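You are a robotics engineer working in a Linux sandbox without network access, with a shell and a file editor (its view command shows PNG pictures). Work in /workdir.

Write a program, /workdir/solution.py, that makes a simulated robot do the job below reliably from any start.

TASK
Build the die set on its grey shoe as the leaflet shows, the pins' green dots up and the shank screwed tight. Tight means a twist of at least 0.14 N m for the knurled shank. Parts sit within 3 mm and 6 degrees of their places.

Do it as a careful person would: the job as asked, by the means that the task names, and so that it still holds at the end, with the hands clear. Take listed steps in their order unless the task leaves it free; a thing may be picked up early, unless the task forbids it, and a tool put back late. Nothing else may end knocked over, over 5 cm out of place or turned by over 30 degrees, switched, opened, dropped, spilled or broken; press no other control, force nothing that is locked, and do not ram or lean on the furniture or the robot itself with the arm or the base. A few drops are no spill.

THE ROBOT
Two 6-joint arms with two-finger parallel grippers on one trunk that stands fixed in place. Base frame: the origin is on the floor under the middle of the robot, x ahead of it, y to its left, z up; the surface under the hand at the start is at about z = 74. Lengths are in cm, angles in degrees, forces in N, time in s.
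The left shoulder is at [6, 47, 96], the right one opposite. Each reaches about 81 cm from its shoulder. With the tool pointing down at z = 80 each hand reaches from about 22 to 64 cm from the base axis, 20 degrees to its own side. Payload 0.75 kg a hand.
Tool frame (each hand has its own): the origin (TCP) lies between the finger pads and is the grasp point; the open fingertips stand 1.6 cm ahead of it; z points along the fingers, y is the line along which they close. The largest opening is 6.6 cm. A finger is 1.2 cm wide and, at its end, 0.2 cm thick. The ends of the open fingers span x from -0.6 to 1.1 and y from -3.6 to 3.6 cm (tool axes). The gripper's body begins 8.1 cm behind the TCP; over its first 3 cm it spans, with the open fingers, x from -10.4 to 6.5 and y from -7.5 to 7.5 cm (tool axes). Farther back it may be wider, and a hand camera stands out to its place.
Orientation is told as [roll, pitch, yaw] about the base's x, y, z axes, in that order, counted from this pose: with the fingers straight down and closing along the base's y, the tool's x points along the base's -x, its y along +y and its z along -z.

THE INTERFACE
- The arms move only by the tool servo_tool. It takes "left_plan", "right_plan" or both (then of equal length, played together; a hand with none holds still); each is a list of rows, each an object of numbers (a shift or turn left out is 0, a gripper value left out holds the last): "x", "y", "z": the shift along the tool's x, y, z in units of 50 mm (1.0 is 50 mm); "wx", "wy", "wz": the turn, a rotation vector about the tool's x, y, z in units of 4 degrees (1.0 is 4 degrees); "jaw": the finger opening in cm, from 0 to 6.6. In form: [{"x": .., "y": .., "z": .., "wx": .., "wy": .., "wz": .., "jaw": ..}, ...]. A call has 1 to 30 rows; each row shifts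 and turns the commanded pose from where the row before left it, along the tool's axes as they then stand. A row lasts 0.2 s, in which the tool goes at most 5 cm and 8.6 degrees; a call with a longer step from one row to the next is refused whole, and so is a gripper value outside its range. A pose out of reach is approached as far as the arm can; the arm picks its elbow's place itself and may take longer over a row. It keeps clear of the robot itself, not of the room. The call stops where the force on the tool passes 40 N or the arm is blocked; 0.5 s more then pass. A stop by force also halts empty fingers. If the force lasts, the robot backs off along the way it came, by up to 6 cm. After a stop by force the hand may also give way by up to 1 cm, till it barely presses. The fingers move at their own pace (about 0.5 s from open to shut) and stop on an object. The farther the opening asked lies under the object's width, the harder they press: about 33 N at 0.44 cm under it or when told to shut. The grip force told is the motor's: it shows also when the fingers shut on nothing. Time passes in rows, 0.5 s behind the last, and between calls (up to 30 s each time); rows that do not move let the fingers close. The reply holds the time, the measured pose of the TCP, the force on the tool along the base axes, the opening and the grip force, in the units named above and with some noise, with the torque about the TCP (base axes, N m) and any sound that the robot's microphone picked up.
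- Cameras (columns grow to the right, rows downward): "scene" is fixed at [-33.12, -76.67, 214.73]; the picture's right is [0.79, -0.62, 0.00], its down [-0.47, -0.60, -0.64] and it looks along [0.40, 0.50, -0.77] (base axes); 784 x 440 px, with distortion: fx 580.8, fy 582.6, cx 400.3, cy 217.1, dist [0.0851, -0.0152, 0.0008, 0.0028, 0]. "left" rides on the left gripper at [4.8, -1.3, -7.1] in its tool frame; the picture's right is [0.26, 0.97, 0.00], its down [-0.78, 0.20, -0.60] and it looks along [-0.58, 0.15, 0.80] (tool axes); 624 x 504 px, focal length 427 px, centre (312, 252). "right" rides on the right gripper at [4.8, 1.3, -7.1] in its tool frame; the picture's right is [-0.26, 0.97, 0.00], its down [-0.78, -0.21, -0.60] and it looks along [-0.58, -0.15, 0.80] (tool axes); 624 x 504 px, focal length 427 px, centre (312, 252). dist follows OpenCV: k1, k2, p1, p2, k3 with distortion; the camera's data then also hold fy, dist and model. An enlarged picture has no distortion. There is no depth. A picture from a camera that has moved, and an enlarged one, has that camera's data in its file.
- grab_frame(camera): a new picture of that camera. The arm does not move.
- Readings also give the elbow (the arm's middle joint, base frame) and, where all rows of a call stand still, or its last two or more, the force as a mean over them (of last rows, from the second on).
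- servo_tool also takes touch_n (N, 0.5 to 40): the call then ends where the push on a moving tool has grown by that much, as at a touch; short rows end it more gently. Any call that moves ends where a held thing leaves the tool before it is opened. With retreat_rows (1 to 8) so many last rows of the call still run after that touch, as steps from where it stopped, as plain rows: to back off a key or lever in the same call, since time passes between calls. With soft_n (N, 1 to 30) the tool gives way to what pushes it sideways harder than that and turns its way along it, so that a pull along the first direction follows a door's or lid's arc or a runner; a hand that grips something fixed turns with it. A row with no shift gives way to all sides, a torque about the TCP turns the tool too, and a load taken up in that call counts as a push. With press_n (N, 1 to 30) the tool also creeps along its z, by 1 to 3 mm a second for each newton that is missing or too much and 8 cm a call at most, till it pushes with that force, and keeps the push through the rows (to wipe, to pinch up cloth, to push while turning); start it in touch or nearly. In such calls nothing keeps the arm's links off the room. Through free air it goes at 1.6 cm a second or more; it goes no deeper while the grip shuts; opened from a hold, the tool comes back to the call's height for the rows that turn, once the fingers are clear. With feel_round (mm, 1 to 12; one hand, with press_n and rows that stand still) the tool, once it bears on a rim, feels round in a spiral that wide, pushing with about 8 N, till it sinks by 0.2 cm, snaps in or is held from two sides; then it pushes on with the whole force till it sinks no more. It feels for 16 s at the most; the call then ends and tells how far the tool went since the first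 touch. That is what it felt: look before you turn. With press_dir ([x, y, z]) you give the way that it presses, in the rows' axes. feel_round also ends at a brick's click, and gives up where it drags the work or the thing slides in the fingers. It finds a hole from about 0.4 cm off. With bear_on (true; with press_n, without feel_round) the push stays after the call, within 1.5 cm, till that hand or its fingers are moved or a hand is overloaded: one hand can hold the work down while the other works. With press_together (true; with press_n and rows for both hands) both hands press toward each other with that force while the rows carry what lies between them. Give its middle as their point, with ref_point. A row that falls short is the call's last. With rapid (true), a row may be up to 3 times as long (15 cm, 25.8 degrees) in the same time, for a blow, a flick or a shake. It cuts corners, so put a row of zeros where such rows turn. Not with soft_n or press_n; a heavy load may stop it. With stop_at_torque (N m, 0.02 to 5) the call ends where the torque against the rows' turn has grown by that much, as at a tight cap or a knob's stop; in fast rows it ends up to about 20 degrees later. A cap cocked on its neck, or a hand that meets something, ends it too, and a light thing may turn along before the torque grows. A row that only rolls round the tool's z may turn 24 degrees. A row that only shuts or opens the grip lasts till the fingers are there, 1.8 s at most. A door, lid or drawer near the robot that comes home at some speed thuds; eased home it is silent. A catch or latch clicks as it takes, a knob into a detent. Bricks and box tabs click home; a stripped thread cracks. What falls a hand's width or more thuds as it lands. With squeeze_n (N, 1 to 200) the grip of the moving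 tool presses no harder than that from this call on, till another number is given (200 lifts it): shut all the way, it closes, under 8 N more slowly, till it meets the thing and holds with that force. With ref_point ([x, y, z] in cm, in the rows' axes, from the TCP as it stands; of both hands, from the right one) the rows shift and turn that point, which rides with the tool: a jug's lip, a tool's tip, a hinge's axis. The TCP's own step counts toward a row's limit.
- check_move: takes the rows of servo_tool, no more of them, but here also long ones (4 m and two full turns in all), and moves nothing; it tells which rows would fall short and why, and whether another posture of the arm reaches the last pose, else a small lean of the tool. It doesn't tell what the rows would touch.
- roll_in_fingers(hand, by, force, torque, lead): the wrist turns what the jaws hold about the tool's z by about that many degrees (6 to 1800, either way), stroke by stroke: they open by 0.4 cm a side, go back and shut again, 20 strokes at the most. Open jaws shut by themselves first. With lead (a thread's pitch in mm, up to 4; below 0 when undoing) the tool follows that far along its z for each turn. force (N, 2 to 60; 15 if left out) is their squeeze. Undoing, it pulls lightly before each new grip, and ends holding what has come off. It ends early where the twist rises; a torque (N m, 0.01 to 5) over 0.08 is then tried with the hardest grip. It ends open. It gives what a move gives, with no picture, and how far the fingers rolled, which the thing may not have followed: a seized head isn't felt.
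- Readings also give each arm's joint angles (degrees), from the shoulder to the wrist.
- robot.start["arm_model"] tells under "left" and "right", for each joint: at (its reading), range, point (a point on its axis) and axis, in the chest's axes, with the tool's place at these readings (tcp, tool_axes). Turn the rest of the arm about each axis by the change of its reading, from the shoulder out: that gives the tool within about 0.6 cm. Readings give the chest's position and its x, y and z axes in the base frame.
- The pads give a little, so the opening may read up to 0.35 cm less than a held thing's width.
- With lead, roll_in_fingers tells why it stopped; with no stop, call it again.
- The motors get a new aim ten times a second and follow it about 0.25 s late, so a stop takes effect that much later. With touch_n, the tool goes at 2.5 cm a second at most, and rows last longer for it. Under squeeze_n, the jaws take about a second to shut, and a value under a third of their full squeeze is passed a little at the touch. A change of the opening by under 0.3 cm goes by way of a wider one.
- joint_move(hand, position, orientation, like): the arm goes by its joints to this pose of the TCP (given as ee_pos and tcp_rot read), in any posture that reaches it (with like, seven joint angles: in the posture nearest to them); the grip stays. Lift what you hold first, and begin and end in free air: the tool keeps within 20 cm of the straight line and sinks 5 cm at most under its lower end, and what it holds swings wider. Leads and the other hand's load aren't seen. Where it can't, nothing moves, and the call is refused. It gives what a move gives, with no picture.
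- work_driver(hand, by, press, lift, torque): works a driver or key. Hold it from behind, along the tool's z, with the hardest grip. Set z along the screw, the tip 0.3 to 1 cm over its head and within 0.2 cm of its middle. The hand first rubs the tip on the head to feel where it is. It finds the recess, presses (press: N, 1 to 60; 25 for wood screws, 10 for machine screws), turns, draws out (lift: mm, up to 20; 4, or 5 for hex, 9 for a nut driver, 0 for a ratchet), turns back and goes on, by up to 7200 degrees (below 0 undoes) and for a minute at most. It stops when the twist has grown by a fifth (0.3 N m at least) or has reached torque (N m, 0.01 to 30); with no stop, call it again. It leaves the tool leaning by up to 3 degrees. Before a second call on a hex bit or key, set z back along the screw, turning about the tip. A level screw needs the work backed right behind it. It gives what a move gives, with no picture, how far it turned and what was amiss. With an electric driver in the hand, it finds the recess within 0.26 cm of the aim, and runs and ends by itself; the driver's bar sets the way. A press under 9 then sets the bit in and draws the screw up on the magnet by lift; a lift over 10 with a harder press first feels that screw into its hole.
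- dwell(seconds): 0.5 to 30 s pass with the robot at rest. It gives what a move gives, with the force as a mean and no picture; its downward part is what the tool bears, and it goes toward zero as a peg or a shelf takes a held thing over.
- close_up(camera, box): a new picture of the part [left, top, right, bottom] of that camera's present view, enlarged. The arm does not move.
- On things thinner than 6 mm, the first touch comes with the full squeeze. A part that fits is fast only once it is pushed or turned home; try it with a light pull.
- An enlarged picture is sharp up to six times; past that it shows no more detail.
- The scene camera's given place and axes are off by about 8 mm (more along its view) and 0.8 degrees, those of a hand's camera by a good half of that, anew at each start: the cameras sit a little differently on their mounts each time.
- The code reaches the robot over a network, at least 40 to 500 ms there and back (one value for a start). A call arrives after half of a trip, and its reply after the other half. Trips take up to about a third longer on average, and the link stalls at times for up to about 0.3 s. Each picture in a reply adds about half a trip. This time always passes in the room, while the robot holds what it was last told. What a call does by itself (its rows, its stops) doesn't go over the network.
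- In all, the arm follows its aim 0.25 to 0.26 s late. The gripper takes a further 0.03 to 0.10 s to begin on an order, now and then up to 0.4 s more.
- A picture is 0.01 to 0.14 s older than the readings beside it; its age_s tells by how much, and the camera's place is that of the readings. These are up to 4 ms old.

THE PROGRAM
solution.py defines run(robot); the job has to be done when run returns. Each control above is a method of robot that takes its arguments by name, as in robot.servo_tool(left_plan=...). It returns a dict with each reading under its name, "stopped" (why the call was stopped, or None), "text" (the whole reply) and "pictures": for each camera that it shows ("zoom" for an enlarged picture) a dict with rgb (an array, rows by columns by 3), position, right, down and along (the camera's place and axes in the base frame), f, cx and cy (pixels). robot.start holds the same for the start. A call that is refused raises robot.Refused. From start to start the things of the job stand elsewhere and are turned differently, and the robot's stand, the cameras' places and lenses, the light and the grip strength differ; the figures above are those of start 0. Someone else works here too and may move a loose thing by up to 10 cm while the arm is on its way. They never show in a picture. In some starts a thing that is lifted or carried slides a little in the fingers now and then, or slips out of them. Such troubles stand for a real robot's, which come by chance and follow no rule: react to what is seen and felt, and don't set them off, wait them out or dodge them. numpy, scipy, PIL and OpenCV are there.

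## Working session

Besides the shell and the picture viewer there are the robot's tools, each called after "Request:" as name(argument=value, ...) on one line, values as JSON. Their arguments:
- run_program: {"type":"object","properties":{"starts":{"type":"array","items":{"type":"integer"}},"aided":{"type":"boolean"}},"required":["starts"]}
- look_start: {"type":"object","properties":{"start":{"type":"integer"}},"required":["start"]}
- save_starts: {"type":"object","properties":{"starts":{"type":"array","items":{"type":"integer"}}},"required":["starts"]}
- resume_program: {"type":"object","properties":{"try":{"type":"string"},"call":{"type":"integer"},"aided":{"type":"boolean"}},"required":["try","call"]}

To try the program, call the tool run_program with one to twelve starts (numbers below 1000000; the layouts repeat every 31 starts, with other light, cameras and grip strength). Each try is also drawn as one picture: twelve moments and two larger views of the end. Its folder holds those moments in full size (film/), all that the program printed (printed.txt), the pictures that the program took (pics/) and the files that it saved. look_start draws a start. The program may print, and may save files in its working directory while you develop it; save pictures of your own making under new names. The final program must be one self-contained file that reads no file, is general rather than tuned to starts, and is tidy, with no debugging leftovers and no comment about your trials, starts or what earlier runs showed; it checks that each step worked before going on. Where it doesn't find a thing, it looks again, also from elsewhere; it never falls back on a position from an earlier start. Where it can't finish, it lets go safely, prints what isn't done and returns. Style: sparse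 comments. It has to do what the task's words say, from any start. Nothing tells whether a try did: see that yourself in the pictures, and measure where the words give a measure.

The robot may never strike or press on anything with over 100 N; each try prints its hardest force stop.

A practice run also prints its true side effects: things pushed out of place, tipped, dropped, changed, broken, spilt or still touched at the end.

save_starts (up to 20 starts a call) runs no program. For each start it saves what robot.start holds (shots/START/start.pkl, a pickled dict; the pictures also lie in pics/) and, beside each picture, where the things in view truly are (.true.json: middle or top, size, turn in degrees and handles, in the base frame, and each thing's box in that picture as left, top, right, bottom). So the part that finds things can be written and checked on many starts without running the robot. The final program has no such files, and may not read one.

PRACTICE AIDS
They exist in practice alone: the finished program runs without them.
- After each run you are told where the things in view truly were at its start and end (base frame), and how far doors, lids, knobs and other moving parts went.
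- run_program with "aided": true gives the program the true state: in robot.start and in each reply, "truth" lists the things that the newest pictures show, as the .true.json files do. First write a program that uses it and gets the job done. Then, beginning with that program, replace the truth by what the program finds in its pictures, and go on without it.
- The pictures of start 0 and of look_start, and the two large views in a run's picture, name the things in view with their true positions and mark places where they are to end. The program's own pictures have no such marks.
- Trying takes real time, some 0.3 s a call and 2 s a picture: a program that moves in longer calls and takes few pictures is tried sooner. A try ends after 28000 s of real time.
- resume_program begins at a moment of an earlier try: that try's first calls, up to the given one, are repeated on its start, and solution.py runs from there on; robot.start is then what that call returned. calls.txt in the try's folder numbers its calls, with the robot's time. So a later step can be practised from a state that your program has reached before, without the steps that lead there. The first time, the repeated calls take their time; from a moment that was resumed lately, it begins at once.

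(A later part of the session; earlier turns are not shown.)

View /workdir/v/s9.png

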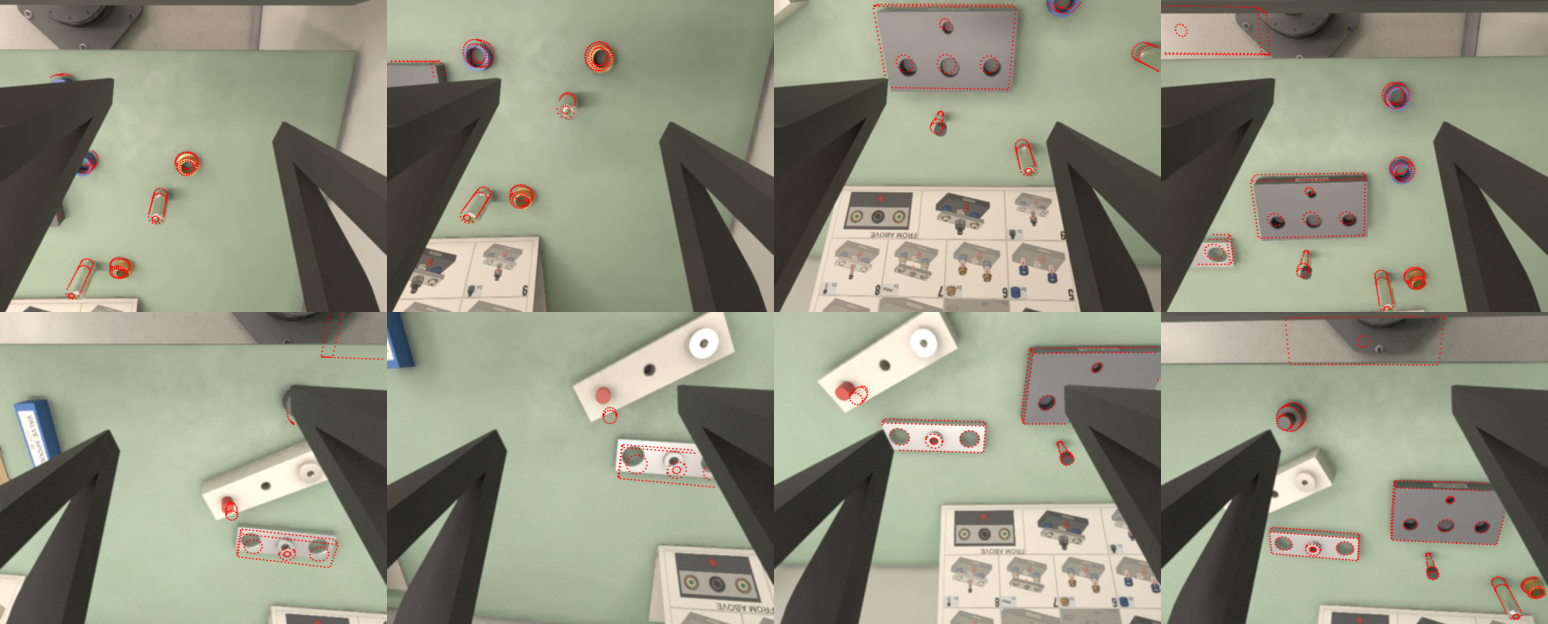

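```bash
cd /workdir && wc -l src/* dev/*.py && cat src/a_geometry.py src/b_shapes.py
```

```text
   96 src/a_geometry.py
  132 src/b_shapes.py
  189 src/c_view.py
  195 src/d_arm.py
  250 src/e_map.py
   26 dev/errm.py
   54 dev/fing.py
   61 dev/k0.py
   28 dev/lib.py
   14 dev/mont.py
    8 dev/over.py
   43 dev/posefit.py
   20 dev/reach.py
   26 dev/replay8.py
   53 dev/shapefit.py
    6 dev/t1.py
   15 dev/t2.py
 1216 total
"""Builds the die set: finds the parts with the hand cameras and sets them in one by one."""
import itertools

import cv2
import numpy as np

DEG = np.pi / 180
UP = np.array([0.0, 0.0, 1.0])
DOWN = np.diag([-1.0, 1.0, -1.0])
TABLE = 74.0


class Trouble(Exception):
    """A step did not work out."""


# ---------------------------------------------------------------- geometry

def norm(v):
    return np.linalg.norm(v, axis=-1)


def unit(v):
    v = np.asarray(v, float)
    return v / np.maximum(norm(v), 1e-12)[..., None]


def rot(v):
    return cv2.Rodrigues(np.array(v, float))[0]


def turn_of(R):
    return cv2.Rodrigues(np.ascontiguousarray(R[:3, :3]))[0].ravel()


def rot_y(a):
    return rot([0, a, 0])


def rot_z(a):
    return rot([0, 0, a])


def swing(a, b):
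    """The shortest rotation that takes the direction a to b."""
    c = np.cross(a, b)
    return rot(unit(c) * np.arctan2(norm(c), np.dot(a, b)))


def wrap(a, period=2 * np.pi):
    return (a + period / 2) % period - period / 2


def pose(p, R=None):
    T = np.eye(4)
    T[:3, 3] = p
    if R is not None:
        T[:3, :3] = R
    return T


def inv(T):
    return pose(-T[:3, :3].T @ T[:3, 3], T[:3, :3].T)


def apply(T, X):
    return np.asarray(X, float) @ T[:3, :3].T + T[:3, 3]


def shifted(T, d):
    return pose(T[:3, 3] + d, T[:3, :3])


def nudged(T, d):
    """T shifted by d[:3] and turned about its own origin by d[3:]."""
    return pose(T[:3, 3] + d[:3], rot(d[3:6]) @ T[:3, :3])


def gap(A, B):
    """The nudge that takes A to B."""
    return np.r_[B[:3, 3] - A[:3, 3], turn_of(B[:3, :3] @ A[:3, :3].T)]


def yaw_of(T):
    return np.arctan2(T[1, 0], T[0, 0])


def lean_of(T):
    return np.arccos(np.clip(T[2, 2], -1, 1))


def hand_axes(heading, lean=0.0):
    """Fingers down, leaning outward along the heading, closing level."""
    return rot_z(heading) @ rot_y(-lean) @ DOWN


# ---------------------------------------------------------------- the parts

class Shape:
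    """A part, upright, with its origin in the middle of its foot.

    drums: (r, z0, z1); box: (half length, half width, height); bores: (x, y, r, floor);
    rings: round edges (x, y, r, z[, fillet]); patch: a ring (r0, r1, z) of the part's colour.
    """

    def __init__(self, colour, patch, drums=(), box=None, bores=(), rings=()):
        self.colour, self.patch, self.drums = colour, patch, drums
        self.box, self.bores, self.rings = box, bores, rings
        self.height = max([d[2] for d in drums] + [box[2] if box else 0])
        self.radius = np.hypot(*box[:2]) if box else max(d[0] for d in drums)

    def distance(self, X):
        """About how far the points lie outside the part, bores filled."""
        r, z = np.hypot(X[..., 0], X[..., 1]), X[..., 2]
        outs = [(r - R, np.maximum(z0 - z, z - z1)) for R, z0, z1 in self.drums]
        if self.box:
            a, b, h = self.box
            outs.append((np.maximum(abs(X[..., 0]) - a, abs(X[..., 1]) - b), np.maximum(-z, z - h)))
        return np.min([np.maximum(*out) for out in outs], axis=0)

    def holds(self, X, grow):
        inside = self.distance(X) < grow
        for x, y, r, floor in self.bores:
            inside &= (np.hypot(X[..., 0] - x, X[..., 1] - y) > r - grow) | (X[..., 2] < floor + grow)
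        return inside

    def edges(self, eye, step):
        """Points and tangents along each edge or outline that may show from the eye."""
        found = []

        def line(a, b):
            a, b = np.array(a, float), np.array(b, float)
            n = max(2, int(norm(b - a) / step))
            found.append((a + (b - a) * ((np.arange(n) + 0.5) / n)[:, None], np.tile(unit(b - a), (n, 1))))

        for x, y, r, z, *fillet in self.rings:
            phi = np.linspace(0, 2 * np.pi, max(12, int(2 * np.pi * r / step)), endpoint=False)
            out = np.c_[np.cos(phi), np.sin(phi), 0 * phi]
            X, along = r * out + [x, y, z], np.cross(UP, out)
            if fillet:
                n = unit(np.cross(along, X - eye))
                n *= np.sign((n * (out + UP)).sum(1))[:, None]
                rim = (n[:, 2] > 0) & ((n * out).sum(1) > 0)
                X, along = (X + fillet[0] * n)[rim], along[rim]
            found.append((X, along))
        for r, z0, z1 in (d for d in self.drums if d[2] - d[1] > 0.7):
            half = np.arccos(min(1.0, r / (np.hypot(*eye[:2]) + 1e-9)))
            for phi in np.arctan2(eye[1], eye[0]) + np.array([half, -half]):
                line([r * np.cos(phi), r * np.sin(phi), z0 + 0.1], [r * np.cos(phi), r * np.sin(phi), z1 - 0.1])
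        if self.box:
            a, b, h = self.box
            corners = np.array([(a, b), (-a, b), (-a, -b), (a, -b)])
            facing = [eye[1] > b, eye[0] < -a, eye[1] < -b, eye[0] > a]
            for i, (p, q) in enumerate(zip(corners, np.roll(corners, -1, 0))):
                line([*p, h], [*q, h])
                if facing[i]:
                    line([*p, 0.03], [*q, 0.03])
                if facing[i] or facing[i - 1]:
                    line([*p, 0.1], [*p, h - 0.1])
        return found

    def patch_points(self):
        r0, r1, z = self.patch
        k = np.arange(90)
        r = np.sqrt(r0 ** 2 + (r1 ** 2 - r0 ** 2) * (k + 0.5) / len(k))
        X = np.c_[r * np.cos(2.4 * k), r * np.sin(2.4 * k), np.full(len(k), z)]
        return X[self.holds(X - 0.2 * UP, -0.1)] if self.box else X


PIN_X, ROW_Y, POST_Y = 5.6, 1.7, -3.1
SHOE_BORES = [(-PIN_X, ROW_Y, 1.1, 0.5), (PIN_X, ROW_Y, 1.1, 0.5), (0, ROW_Y, 1.21, 1.5), (0, POST_Y, 0.59, 1.3)]
SHAPES = {
    "shoe": Shape("slate", (0, 9, 2.45), box=(8.48, 4.98, 2.45), bores=SHOE_BORES,
                  rings=[(x, y, r, 2.36) for x, y, r, _ in SHOE_BORES]),
    "holder": Shape("white", (0, 9, 3.96), box=(9.0, 2.5, 3.96), bores=[(0, 0, 0.64, 1.0)],
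                    rings=[(0, 0, 0.64, 3.89)]),
    "plate": Shape("steel", (1.5, 8, 1.36), box=(8.0, 2.5, 1.36), drums=[(1.3, 1.4, 2.26)],
                   bores=[(-PIN_X, 0, 1.51, -1), (PIN_X, 0, 1.51, -1), (0, 0, 0.55, -1)],
                   rings=[(-PIN_X, 0, 1.51, 1.27), (PIN_X, 0, 1.51, 1.27), (0, 0, 0.55, 2.19), (0, 0, 1.3, 2.24)]),
    "button": Shape("steel", (0.6, 1.4, 2.0), drums=[(1.49, 0.9, 1.98), (1.19, 0, 0.9)], bores=[(0, 0, 0.41, -1)],
                    rings=[(0, 0, 1.47, 1.96), (0, 0, 1.49, 0.91), (0, 0, 0.41, 1.92), (0, 0, 1.17, 0.05)]),
    "post": Shape("red", (0, 0.8, 3.3), drums=[(0.89, 1.1, 3.26), (0.58, 0, 1.1)],
                  rings=[(0, 0, 0.87, 3.22), (0, 0, 0.88, 1.14), (0, 0, 0.55, 0.05)]),
    "pin": Shape("green", (0, 0.38, 7.2), drums=[(1.09, 0, 6.65), (0.6, 6.65, 7.2)],
                 rings=[(0, 0, 0.47, 7.19), (0, 0, 1.08, 0.05), (0, 0, 0.58, 6.66, 0.5), (0, 0, 1.1, 1.75)]),
    "spring": Shape("blue", (1.25, 1.6, 2.2), drums=[(1.66, 0, 2.18)], bores=[(0, 0, 1.2, -1)],
                    rings=[(0, 0, 1.67, 2.15), (0, 0, 1.19, 2.17), (0, 0, 1.65, 0.02), (0, 0, 1.22, 0.03)]),
    "bush": Shape("brass", (1.15, 1.45, 2.0), drums=[(1.83, 0, 0.48), (1.49, 0.48, 1.9)], bores=[(0, 0, 1.11, -1)],
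                  rings=[(0, 0, 1.47, 1.84), (0, 0, 1.11, 1.9), (0, 0, 1.83, 0.45), (0, 0, 1.82, 0.03),
                         (0, 0, 1.11, 0.11)]),
    "punch": Shape("black", (0, 0.8, 4.9), drums=[(0.89, 3.74, 4.87), (0.54, 1.4, 3.74), (0.39, 0, 1.4)],
                   rings=[(0, 0, 0.88, 4.84), (0, 0, 0.87, 3.76), (0, 0, 0.39, 0.02)]),
    "shank": Shape("black", (0, 0.9, 4.85), drums=[(1.77, 0, 2.62), (0.97, 2.62, 4.83)],
                   rings=[(0, 0, 0.96, 4.78), (0, 0, 1.76, 2.59), (0, 0, 1.76, 0.08)]),
}


class Body:
    """A part with its place. The slot tells where its uncertainty is kept in the map."""

    def __init__(self, kind, T):
        self.kind, self.shape, self.T = kind, SHAPES[kind], T
        self.slot = None
        self.built = False

    @property
    def xy(self):
        return self.middle[:2]

    @property
    def middle(self):
        return apply(self.T, [0, 0, self.shape.height / 2])

    def hides(self, eye, X, grow):
        """Which of the points it covers, seen from the eye."""
        reach = np.hypot(self.shape.radius, self.shape.height / 2) + 0.3
        ray, hidden = unit(eye - X), np.zeros(len(X), bool)
        nearest = ((self.middle - X) * ray).sum(1)
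        half = np.sqrt(np.maximum(reach ** 2 - norm(X + ray * nearest[:, None] - self.middle) ** 2, 0))
        near = (half > 0) & (nearest + half > 0.1)
        if near.any():
            start, end = np.maximum(nearest - half, 0.08)[near], (nearest + half)[near]
            t = start[:, None] + (end - start)[:, None] * np.linspace(0, 1, 28) ** 1.6
            P = X[near, None] + ray[near, None] * t[..., None]
            hidden[near] = self.shape.holds(apply(inv(self.T), P), grow).any(1)
        return hidden
```

```bash
cd /workdir && cat src/c_view.py src/d_arm.py
```

```text
# ---------------------------------------------------------------- pictures

PAD_X = 0.24
TIP_Z = 1.62
# A finger's outline, with y counted outward from its tip's inner edge.
FINGER_LINES = np.array([[(-0.25, 0, TIP_Z), (0.72, 0, TIP_Z)], [(-1.92, 0.45, -3), (-0.25, 0, TIP_Z)],
                         [(0.72, 0.22, TIP_Z), (1.46, 1.78, -2)]])
# The finger's faces as rows (a, b, c, d): inside, a x + b y + c (z - TIP_Z) + d < 0.
FINGER_FACES = np.array([(0, 0, 1, 0), (0, -1, -0.097, 0), (0, 1, 0.44, -0.22),
                         (-1, 0, 0.362, -0.25), (1, 0, 0.225, -0.72)])


def ramp(x, a, b):
    return np.clip((x - a) / (b - a), 0, 1)


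def sample(image, uv):
    uv = uv.astype(np.float32)
    return cv2.remap(image, uv[..., 0], uv[..., 1], cv2.INTER_LINEAR, borderMode=cv2.BORDER_REPLICATE)


class View:
    """A hand camera's picture, with the best guess T of where the camera was."""

    def __init__(self, picture, mount, jaw, tint=None):
        self.rgb = cv2.GaussianBlur(picture["rgb"].astype(np.float32), (0, 0), 0.8)
        self.f, self.centre = picture["f"], np.array([picture["cx"], picture["cy"]]) - 0.5
        self.size = np.array(self.rgb.shape[1::-1])
        u, _, v = np.linalg.svd(np.array([picture["right"], picture["down"], picture["along"]], float).T)
        self.told = pose(picture["position"], u @ v)
        self.T, self.mount, self.jaw = self.told, mount, jaw
        self.tone = np.log(self.rgb + 25)
        self.tint = self.bench_tint(tint)
        self.colours = {}

    @property
    def eye(self):
        return self.T[:3, 3]

    @property
    def tool(self):
        return self.T @ inv(self.mount)

    def chroma(self):
        r, g, b = np.log(self.rgb + 6).transpose(2, 0, 1)
        return np.dstack([r - g, b - g, g])

    def bench_tint(self, earlier):
        """The bench's chroma and brightness, against which all colours are judged."""
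        c = self.chroma()[::4, ::4].reshape(-1, 3)
        green = (c[:, 0] + c[:, 1] < -0.24) & (c[:, 0] + c[:, 1] > -0.8) & (c[:, 2] > 3.9)
        green &= abs(c[:, 0] - c[:, 1]) < 0.6
        if green.mean() < 0.04 and earlier is not None:
            return earlier
        return np.median(c[green] if green.any() else c, axis=0)

    def colour(self, name):
        """How much each pixel looks like the named finish, from 0 to 1."""
        if not self.colours:
            a, b, light = (self.chroma() - self.tint).astype(np.float32).transpose(2, 0, 1)
            grey = ramp(a + b, 0.16, 0.3) * ramp(abs(a - b), 0.55, 0.35) * ramp(a + b, 1.1, 0.85)
            self.colours = {
                "blue": ramp(b - a, 0.45, 0.75) * ramp(b, 0.25, 0.45),
                "red": ramp(a, 0.6, 0.85) * ramp(b, -0.2, 0.0),
                "brass": ramp(a - b, 0.25, 0.5) * ramp(a, 0.12, 0.25) * ramp(b, 0.1, -0.05),
                "green": ramp(-a, 0.08, 0.25) * ramp(b, 0.15, 0.03),
                "black": ramp(light, -0.25, -0.55) * ramp(abs(a - b), 0.55, 0.35) * ramp(a + b, 0.05, 0.2),
                "slate": grey * ramp(light, 0.3, 0.0) * ramp(light, -1.9, -1.5) * ramp(b - a, -0.08, 0.0),
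                "white": grey * ramp(light, -0.3, 0.0),
                "steel": grey * ramp(light, -1.0, -0.6),
                "bench": ramp(np.hypot(a, b), 0.2, 0.12) * ramp(light, -1.3, -0.9),
            }
        return self.colours[name]

    def project(self, X):
        c = apply(inv(self.T), X)
        return self.f * c[..., :2] / np.maximum(c[..., 2:], 0.5) + self.centre

    def depth(self, X):
        return (X - self.eye) @ self.T[:3, 2]

    def on_level(self, uv, z):
        """Where the pixels' rays meet the height z."""
        uv = (np.asarray(uv, float) - self.centre) / self.f
        ray = np.concatenate([uv, np.ones_like(uv[..., :1])], -1) @ self.T[:3, :3].T
        return self.eye + ray * (z - self.eye[2]) / np.minimum(ray[..., 2:], -0.05)

    def shows(self, X, margin=0.08):
        """Which points lie in the picture and not behind a finger."""
        uv = self.project(X)
        seen = (uv > 3).all(1) & (uv < self.size - 4).all(1) & (self.depth(X) > 1)
        eye, P = self.mount[:3, 3], apply(inv(self.tool), X)
        for side in (1, -1):
            a, b = ((Q * [1, side, 1] - [0, self.jaw / 2, TIP_Z]) @ FINGER_FACES[:, :3].T
                    + FINGER_FACES[:, 3] - margin for Q in (eye, P))
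            t = a / np.where(abs(a - b) < 1e-9, 1e-9, a - b)
            enters, leaves = np.where(a > b, t, 0).max(1), np.where(a < b, t, 1).min(1)
            seen &= np.maximum(enters, 0) >= np.minimum(leaves, 1)
        return seen

    def visible(self, body, X, others):
        seen = self.shows(X)
        for other in [body] + [o for o in others if o is not body]:
            if seen.any():
                seen[seen] = ~other.hides(self.eye, X[seen], -0.045 if other is body else 0.03)
        return seen

    def normals(self, X, along):
        """The pixels of edge points, the edges' normals there and how little they are foreshortened."""
        uv = self.project(X)
        t = (self.project(X + 0.01 * along) - uv) * 100
        return uv, unit(t)[:, ::-1] * [1, -1], norm(t) * self.depth(X) / self.f

    def outline(self, body, others=()):
        """The body's visible edge points and tangents, in its own axes."""
        step = np.clip(4 * self.depth(body.middle) / self.f, 0.15, 0.4) * (1.5 if body.shape.box else 1)
        X, along = map(np.vstack, zip(*body.shape.edges(apply(inv(body.T), self.eye), step)))
        W = apply(body.T, X)
        keep = self.visible(body, W, others) & (self.normals(W, along @ body.T[:3, :3].T)[2] > 0.2)
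        return X[keep], along[keep]

    def find_edges(self, uv, n, spread):
        """How far along each normal the likeliest edge lies, and how clear it is (0 to 1)."""
        k = np.arange(-np.ceil(2.5 * spread) - 2, np.ceil(2.5 * spread) + 2.1, 0.5)
        line, side = uv[:, None] + n[:, None] * k[:, None], (n[:, ::-1] * [1, -1])[:, None]
        profile = sum(sample(self.tone, line + s * side) for s in (-2, -1, 0, 1, 2)) / 5
        slope = profile[:, 3:] - profile[:, :-3]
        mean = slope.mean(2, keepdims=True)
        power = np.sqrt(mean[..., 0] ** 2 + 2 * ((slope - mean) ** 2).sum(2)) / 1.5
        a, b, c = power[:, :-2], power[:, 1:-1], power[:, 2:]
        at = k[1:-4] + 0.75 + 0.25 * np.clip((c - a) / np.maximum(2 * b - a - c, 1e-6), -1, 1)
        merit = np.where((b >= a) & (b > c), np.maximum(b - 0.006, 0), 0) ** 0.7 * np.exp(-0.5 * (at / spread) ** 2)
        best = np.arange(len(uv)), merit.argmax(1)
        return at[best], ramp(b[best], 0.008, 0.035) * (merit[best] > 0)

    def pulls(self, body, outline, spread):
        """Weighted rows (points, gradients, misses) that draw an outline onto the picture's edges."""
        X = apply(body.T, outline[0])
        uv, n, _ = self.normals(X, outline[1] @ body.T[:3, :3].T)
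        miss, clear = self.find_edges(uv, n, spread)
        z = self.depth(X)
        g = np.c_[n, -(n * (uv - self.centre)).sum(1) / self.f] @ self.T[:3, :3].T * (self.f / z)[:, None]
        noise = np.hypot(0.25 * spread, 0.02 * self.f / z)
        fits = clear / (1 + (miss / (1.5 * noise)) ** 2) ** 2
        share = min(1.0, (36 if body.shape.box else 14) / len(X))
        w = np.sqrt(fits * share) / noise
        return X, g * w[:, None], miss * w, float(np.mean(clear * (abs(miss) < 2 * noise)))

    def search(self, body, reach, others=(), turns=(0.0,)):
        """Slides the body's outline and colour over the picture, up to reach pixels.

        Gives the best score (0 to 1), the shift in pixels and the turn about the upright.
        """
        X, along = self.outline(body, others)
        if len(X) < 8:
            return 0.0, np.zeros(2), 0.0
        patch = body.shape.patch_points()
        patch = patch[self.visible(body, apply(body.T, patch), others)]
        scale = min(1.0, (7 if body.shape.box else 13) * self.depth(body.middle) / self.f)
        tone, colour = (cv2.resize(m, None, fx=scale, fy=scale, interpolation=cv2.INTER_AREA)
                        for m in (self.tone, self.colour(body.shape.colour)))
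        gx, gy = (cv2.Sobel(tone, cv2.CV_32F, i, 1 - i) / 8 for i in (1, 0))
        xx, yy, xy = (gx * gx).mean(2), (gy * gy).mean(2), (gx * gy).mean(2)
        r = int(reach * scale) + 1
        pad = r + 2
        maps = [np.pad(m, pad) for m in ((xx - yy) / (xx + yy + 6e-4), 2 * xy / (xx + yy + 6e-4), colour)]

        def slide(image, uv, weights):
            total = np.zeros((2 * r + 1, 2 * r + 1), np.float32)
            at = np.clip(np.rint((uv + 0.5) * scale - 0.5), -2, np.array(colour.shape[::-1]) + 1).astype(int) + 2
            for (u, v), w in zip(at, weights):
                total += w * image[v:v + 2 * r + 1, u:u + 2 * r + 1]
            return total / max(1, len(at))

        k = np.arange(-r, r + 1) / r
        far = 0.06 * (k[:, None] ** 2 + k ** 2)
        best = (-1.0, np.zeros(2), 0.0)
        for turn in turns:
            T = nudged(body.T, np.array([0, 0, 0, 0, 0, turn]))
            uv, n, _ = self.normals(apply(T, X), along @ T[:3, :3].T)
            score = slide(maps[0], uv, n[:, 0] ** 2 - n[:, 1] ** 2) + slide(maps[1], uv, 2 * n[:, 0] * n[:, 1])
            if len(patch) > 5:
                score *= 0.35 + 0.65 * ramp(slide(maps[2], self.project(apply(T, patch)), np.ones(len(patch))), 0, 0.6)
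            v, u = np.unravel_index((score - far).argmax(), score.shape)
            if score[v, u] > best[0]:
                best = (float(score[v, u]), np.array([u - r, v - r]) / scale, turn)
        return best


# ---------------------------------------------------------------- the arms

OPEN = 6.6
# How far each joint's aim can go to and fro before the joint follows.
PLAY = np.array([0.3, 1.25, 0.7, 0.3, 0.3, 0.4]) * DEG
# What is unknown about an arm: joint zeros, give under weight, base shift, camera mount, the rest.
ZEROS, GIVE, BASE, MOUNT, REST = slice(0, 6), slice(6, 9), slice(9, 12), slice(12, 18), slice(18, 24)
ARM_SPREAD = np.r_[np.array([1, 0.8, 0.8, 2.5, 2.5, 2.5, 0.3, 0.3, 0.4]) * DEG, [0.6] * 3,
                   [0.4] * 3, [0.5 * DEG] * 3, [0.05] * 3, [0.15 * DEG] * 3]


class Arm:
    """One arm: its readings, its aim, and what has been learnt about where it truly is."""

    def __init__(self, robot, side):
        self.robot, self.side = robot, side
        self.sign = 1 if side == "left" else -1
        model = robot.start["arm_model"][side]
        points = np.array(model["point"] + [model["tcp"]])
        self.shoulder = points[1] + robot.start["chest position"]
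        self.links = norm(np.diff(points[[1, 3, 5, 7]], axis=0))
        self.take(robot.start)
        self.aim = pose(self.read[:3, 3], self.read[:3, :3])
        self.slack = np.zeros(6)
        self.errors, self.slot = np.zeros(len(ARM_SPREAD)), None
        first = View(robot.start["pictures"][side], np.eye(4), self.jaw)
        self.nominal = pose([4.81, -1.26 * self.sign, -7.09], self.read[:3, :3].T @ first.told[:3, :3])
        self.bias = (first.told @ inv(self.nominal))[:3, 3] - self.read[:3, 3]
        self.tint, self.looked_from = first.tint, first.told
        self.held, self.grip = None, None

    def take(self, reply):
        roll, pitch, yaw = np.array(reply[self.side + "_tcp_rot"]) * DEG
        self.read = pose(reply[self.side + "_ee_pos"], rot_z(yaw) @ rot_y(pitch) @ rot([roll, 0, 0]) @ DOWN)
        self.jaw = reply[self.side + "_gripper_width"]
        self.force = np.array(reply[self.side + "_wrist_force"])
        self.reply = reply

    def forward(self, q):
        """The tool's pose, and a point on each joint's axis with that axis."""
        axes, R = [], np.eye(3)
        for angle, turn in zip(q, (rot_z, rot_y, rot_y, rot_z, rot_y, rot_z)):
            R = R @ turn(angle)
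            axes.append(R)
        elbow = self.shoulder + self.links[0] * axes[1][:, 2]
        wrist = elbow + self.links[1] * axes[2][:, 2]
        return (pose(wrist + self.links[2] * R[:, 2], R), np.array([self.shoulder] * 2 + [elbow] + [wrist] * 3),
                np.array([A[:, i] for A, i in zip(axes, (2, 1, 1, 2, 1, 2))]))

    def joints(self, T):
        upper, fore, hand = self.links
        w = T[:3, 3] - hand * T[:3, 2] - self.shoulder
        bend = np.arccos(np.clip((w @ w - upper ** 2 - fore ** 2) / (2 * upper * fore), -1, 1))
        swivel = np.arctan2(w[1], w[0])
        lift = np.arctan2(np.hypot(w[0], w[1]), w[2]) - np.arctan2(fore * np.sin(bend), upper + fore * np.cos(bend))
        M = (rot_z(swivel) @ rot_y(lift + bend)).T @ T[:3, :3]
        return np.array([swivel, lift, bend, np.arctan2(M[1, 2], M[0, 2]), np.arccos(np.clip(M[2, 2], -1, 1)),
                         np.arctan2(M[2, 1], -M[2, 0])])

    def jacobian(self, q, point):
        _, points, axes = self.forward(q)
        return np.c_[np.cross(axes, point - points), axes].T

    def error_map(self, read):
        """The matrix that takes the arm's errors to the nudge from the read pose to the true one."""
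        q = self.joints(read)
        J = self.jacobian(q, read[:3, 3])
        weight = np.sin([q[1], q[1] + q[2], q[1] + q[2] + q[4]])
        return np.c_[J, J[:, [1, 2, 4]] * weight, np.eye(6)[:, :3], np.zeros((6, 6)), np.eye(6)]

    def true(self, read):
        return nudged(shifted(read, self.bias), self.error_map(read) @ self.errors)

    def reading_for(self, T):
        read = T
        for _ in range(3):
            read = nudged(read, gap(self.true(read), T))
        return read

    @property
    def tool(self):
        return self.true(self.read)

    @property
    def mount(self):
        return nudged(self.nominal, self.errors[MOUNT])

    def heading_to(self, p):
        return np.arctan2(p[1] - self.shoulder[1], p[0] - self.shoulder[0])

    def spare(self, T):
        """How many degrees the joints have to spare with the tool truly at T."""
        read = nudged(T, -self.error_map(T) @ self.errors)
        q = self.joints(read) / DEG
        return min(81 - q[1], (q[2] - 10) / 2.5, 160 - q[2], 110 - abs(q[3]), q[4] - 2, 125 - q[4], 172 - abs(q[5]))

    def call(self, name, **arguments):
        self.take(getattr(self.robot, name)(**arguments))
        return self.reply

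    def send(self, aims, step=4.0, turn=8.0, wait=0, jaw=None, **options):
        """Moves the aim through the given poses. Gives why the move was stopped, or None."""
        rows, before, aimed = [], self.joints(self.read), self.joints(self.aim)
        for aim in aims:
            d = gap(self.aim, aim)
            n = int(max(norm(d[:3]) / step, norm(d[3:]) / DEG / turn)) + 1
            for _ in range(n):
                R = self.aim[:3, :3].T
                values = np.r_[R @ d[:3] / 5, R @ d[3:] / (4 * DEG)] / n
                rows.append(dict(zip(("x", "y", "z", "wx", "wy", "wz"), values.tolist())))
                self.aim = nudged(self.aim, d / n)
        rows += [{"x": 0.0} for _ in range(wait)]
        if jaw is not None:
            rows[0]["jaw"] = float(jaw)
        for i in range(0, len(rows), 30):
            stopped = self.call("servo_tool", **{self.side + "_plan": rows[i:i + 30]}, **options)["stopped"]
            if stopped:
                self.aim, self.slack = self.read, np.zeros(6)
                return stopped
        went = wrap(self.joints(self.read) - before)
        self.slack = np.clip(self.slack + wrap(self.joints(self.aim) - aimed) - went, -PLAY / 2, PLAY / 2)
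        self.slack = np.where(abs(went) > 0.2 * DEG, np.sign(went) * PLAY / 2, self.slack)
        return None

    def go(self, *poses, **options):
        """A coarse move through true poses."""
        return self.send([self.reading_for(T) for T in poses], **options)

    def edge_to(self, T, point=(0, 0, 0), wrist_only=False, **options):
        """One small move toward the true pose T that first takes up the joints' play."""
        tool, q = self.tool, self.joints(self.read)
        wanted = np.r_[apply(T, point) - apply(tool, point), gap(tool, T)[3:]]
        J = self.jacobian(q, apply(self.read, point))
        weight = np.array([1, 1, 0, 0.1, 0.1, 3] if wrist_only else [1, 1, 1, 10, 10, 10])
        A = J * weight[:, None] * ([0, 0, 0, 1, 1, 1] if wrist_only else 1)
        dq = np.linalg.solve(A.T @ A + 0.3 * np.eye(6), A.T @ (weight * wanted))
        dq += 0.75 * ramp(abs(dq), 0.04 * DEG, 0.16 * DEG) * (np.sign(dq) * PLAY / 2 - self.slack)
        return self.send([nudged(self.aim, self.jacobian(q, self.read[:3, 3]) @ dq)], **options)

    def settle(self, T, point=(0, 0, 0), within=0.04, tries=12):
        """Closes in on the true pose T, most exactly with the given point of the tool."""
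        for attempt in range(tries):
            tool = self.tool
            miss = apply(T, point) - apply(tool, point)
            ease = 1 + 0.15 * attempt
            roughly = (norm(miss[:2]) < max(0.15, within) * ease and abs(miss[2]) < max(0.12, within) * ease
                       and norm(gap(tool, T)[3:]) < max(0.5, 4 * within) * DEG * ease)
            if roughly and norm(miss[:2]) < within:
                return True
            if self.edge_to(T, point, wrist_only=roughly, step=1.0, turn=3.0, wait=1):
                break
        return False

    def picture(self):
        view = View(self.robot.grab_frame(camera=self.side)["pictures"][self.side], self.mount, self.jaw, self.tint)
        view.arm, self.tint = self, view.tint
        return view

    def place_camera(self, view):
        """Sets the view's pose by what is known now. Gives its nudge for each of the arm's errors."""
        read = shifted(view.told @ inv(self.nominal), -self.bias)
        tool, J = self.true(read), self.error_map(read)
        view.mount = self.mount
        view.T = tool @ view.mount
        J[:3] += np.cross(J[3:].T, view.eye - tool[:3, 3]).T
        J[:, MOUNT] = np.kron(np.eye(2), tool[:3, :3])
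        return J


def fit_mount(arm, views):
    """The camera's nudge on its mount, with its covariance, from the fingers' outlines."""
    t = np.linspace(0.1, 0.9, 12)[:, None]
    points = np.vstack([a + (b - a) * t for a, b in FINGER_LINES])
    along = np.repeat(unit(FINGER_LINES[:, 1] - FINGER_LINES[:, 0]), len(t), axis=0)
    prior, d = np.diag(ARM_SPREAD[MOUNT] ** -2.0), np.zeros(6)
    for reach in (60, 45, 30, 20, 12, 8, 5, 3, 3):
        H, g = prior.copy(), -prior @ d
        for view, side in itertools.product(views, (1, -1)):
            view.T = nudged(arm.nominal, d)
            X = (points + [0, view.jaw / 2, 0]) * [1, side, 1]
            uv, n, _ = view.normals(X, along * [1, side, 1] * side)
            k = np.arange(-reach, reach + 0.1, 0.25)
            line, width = uv[:, None] + n[:, None] * k[:, None], n[:, None] * (1 + reach / 20)
            inner, outer = (sample(view.rgb, line + s * width)[..., 1] for s in (-1, 1))
            step = (outer - inner) / (outer + inner + 30 if reach > 6 else 150)
            miss, z = k[step.argmax(1)], view.depth(X)
            good = (step.max(1) > 0.1) & (abs(miss) < reach) & (uv > 4).all(1) & (uv < view.size - 5).all(1)
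            G = np.c_[n, -(n * (uv - view.centre)).sum(1) / view.f] @ view.T[:3, :3].T * (view.f / z)[:, None]
            J = -np.c_[G, np.cross(X - view.eye, G)]
            w = good / (1 + (4 * miss / reach) ** 2) / max(1.0, reach / 5) ** 2
            H, g = H + J.T @ (J * w[:, None]), g + J.T @ (w * miss)
        d = d + np.linalg.solve(H, g)
    return d, np.linalg.inv(H)
```

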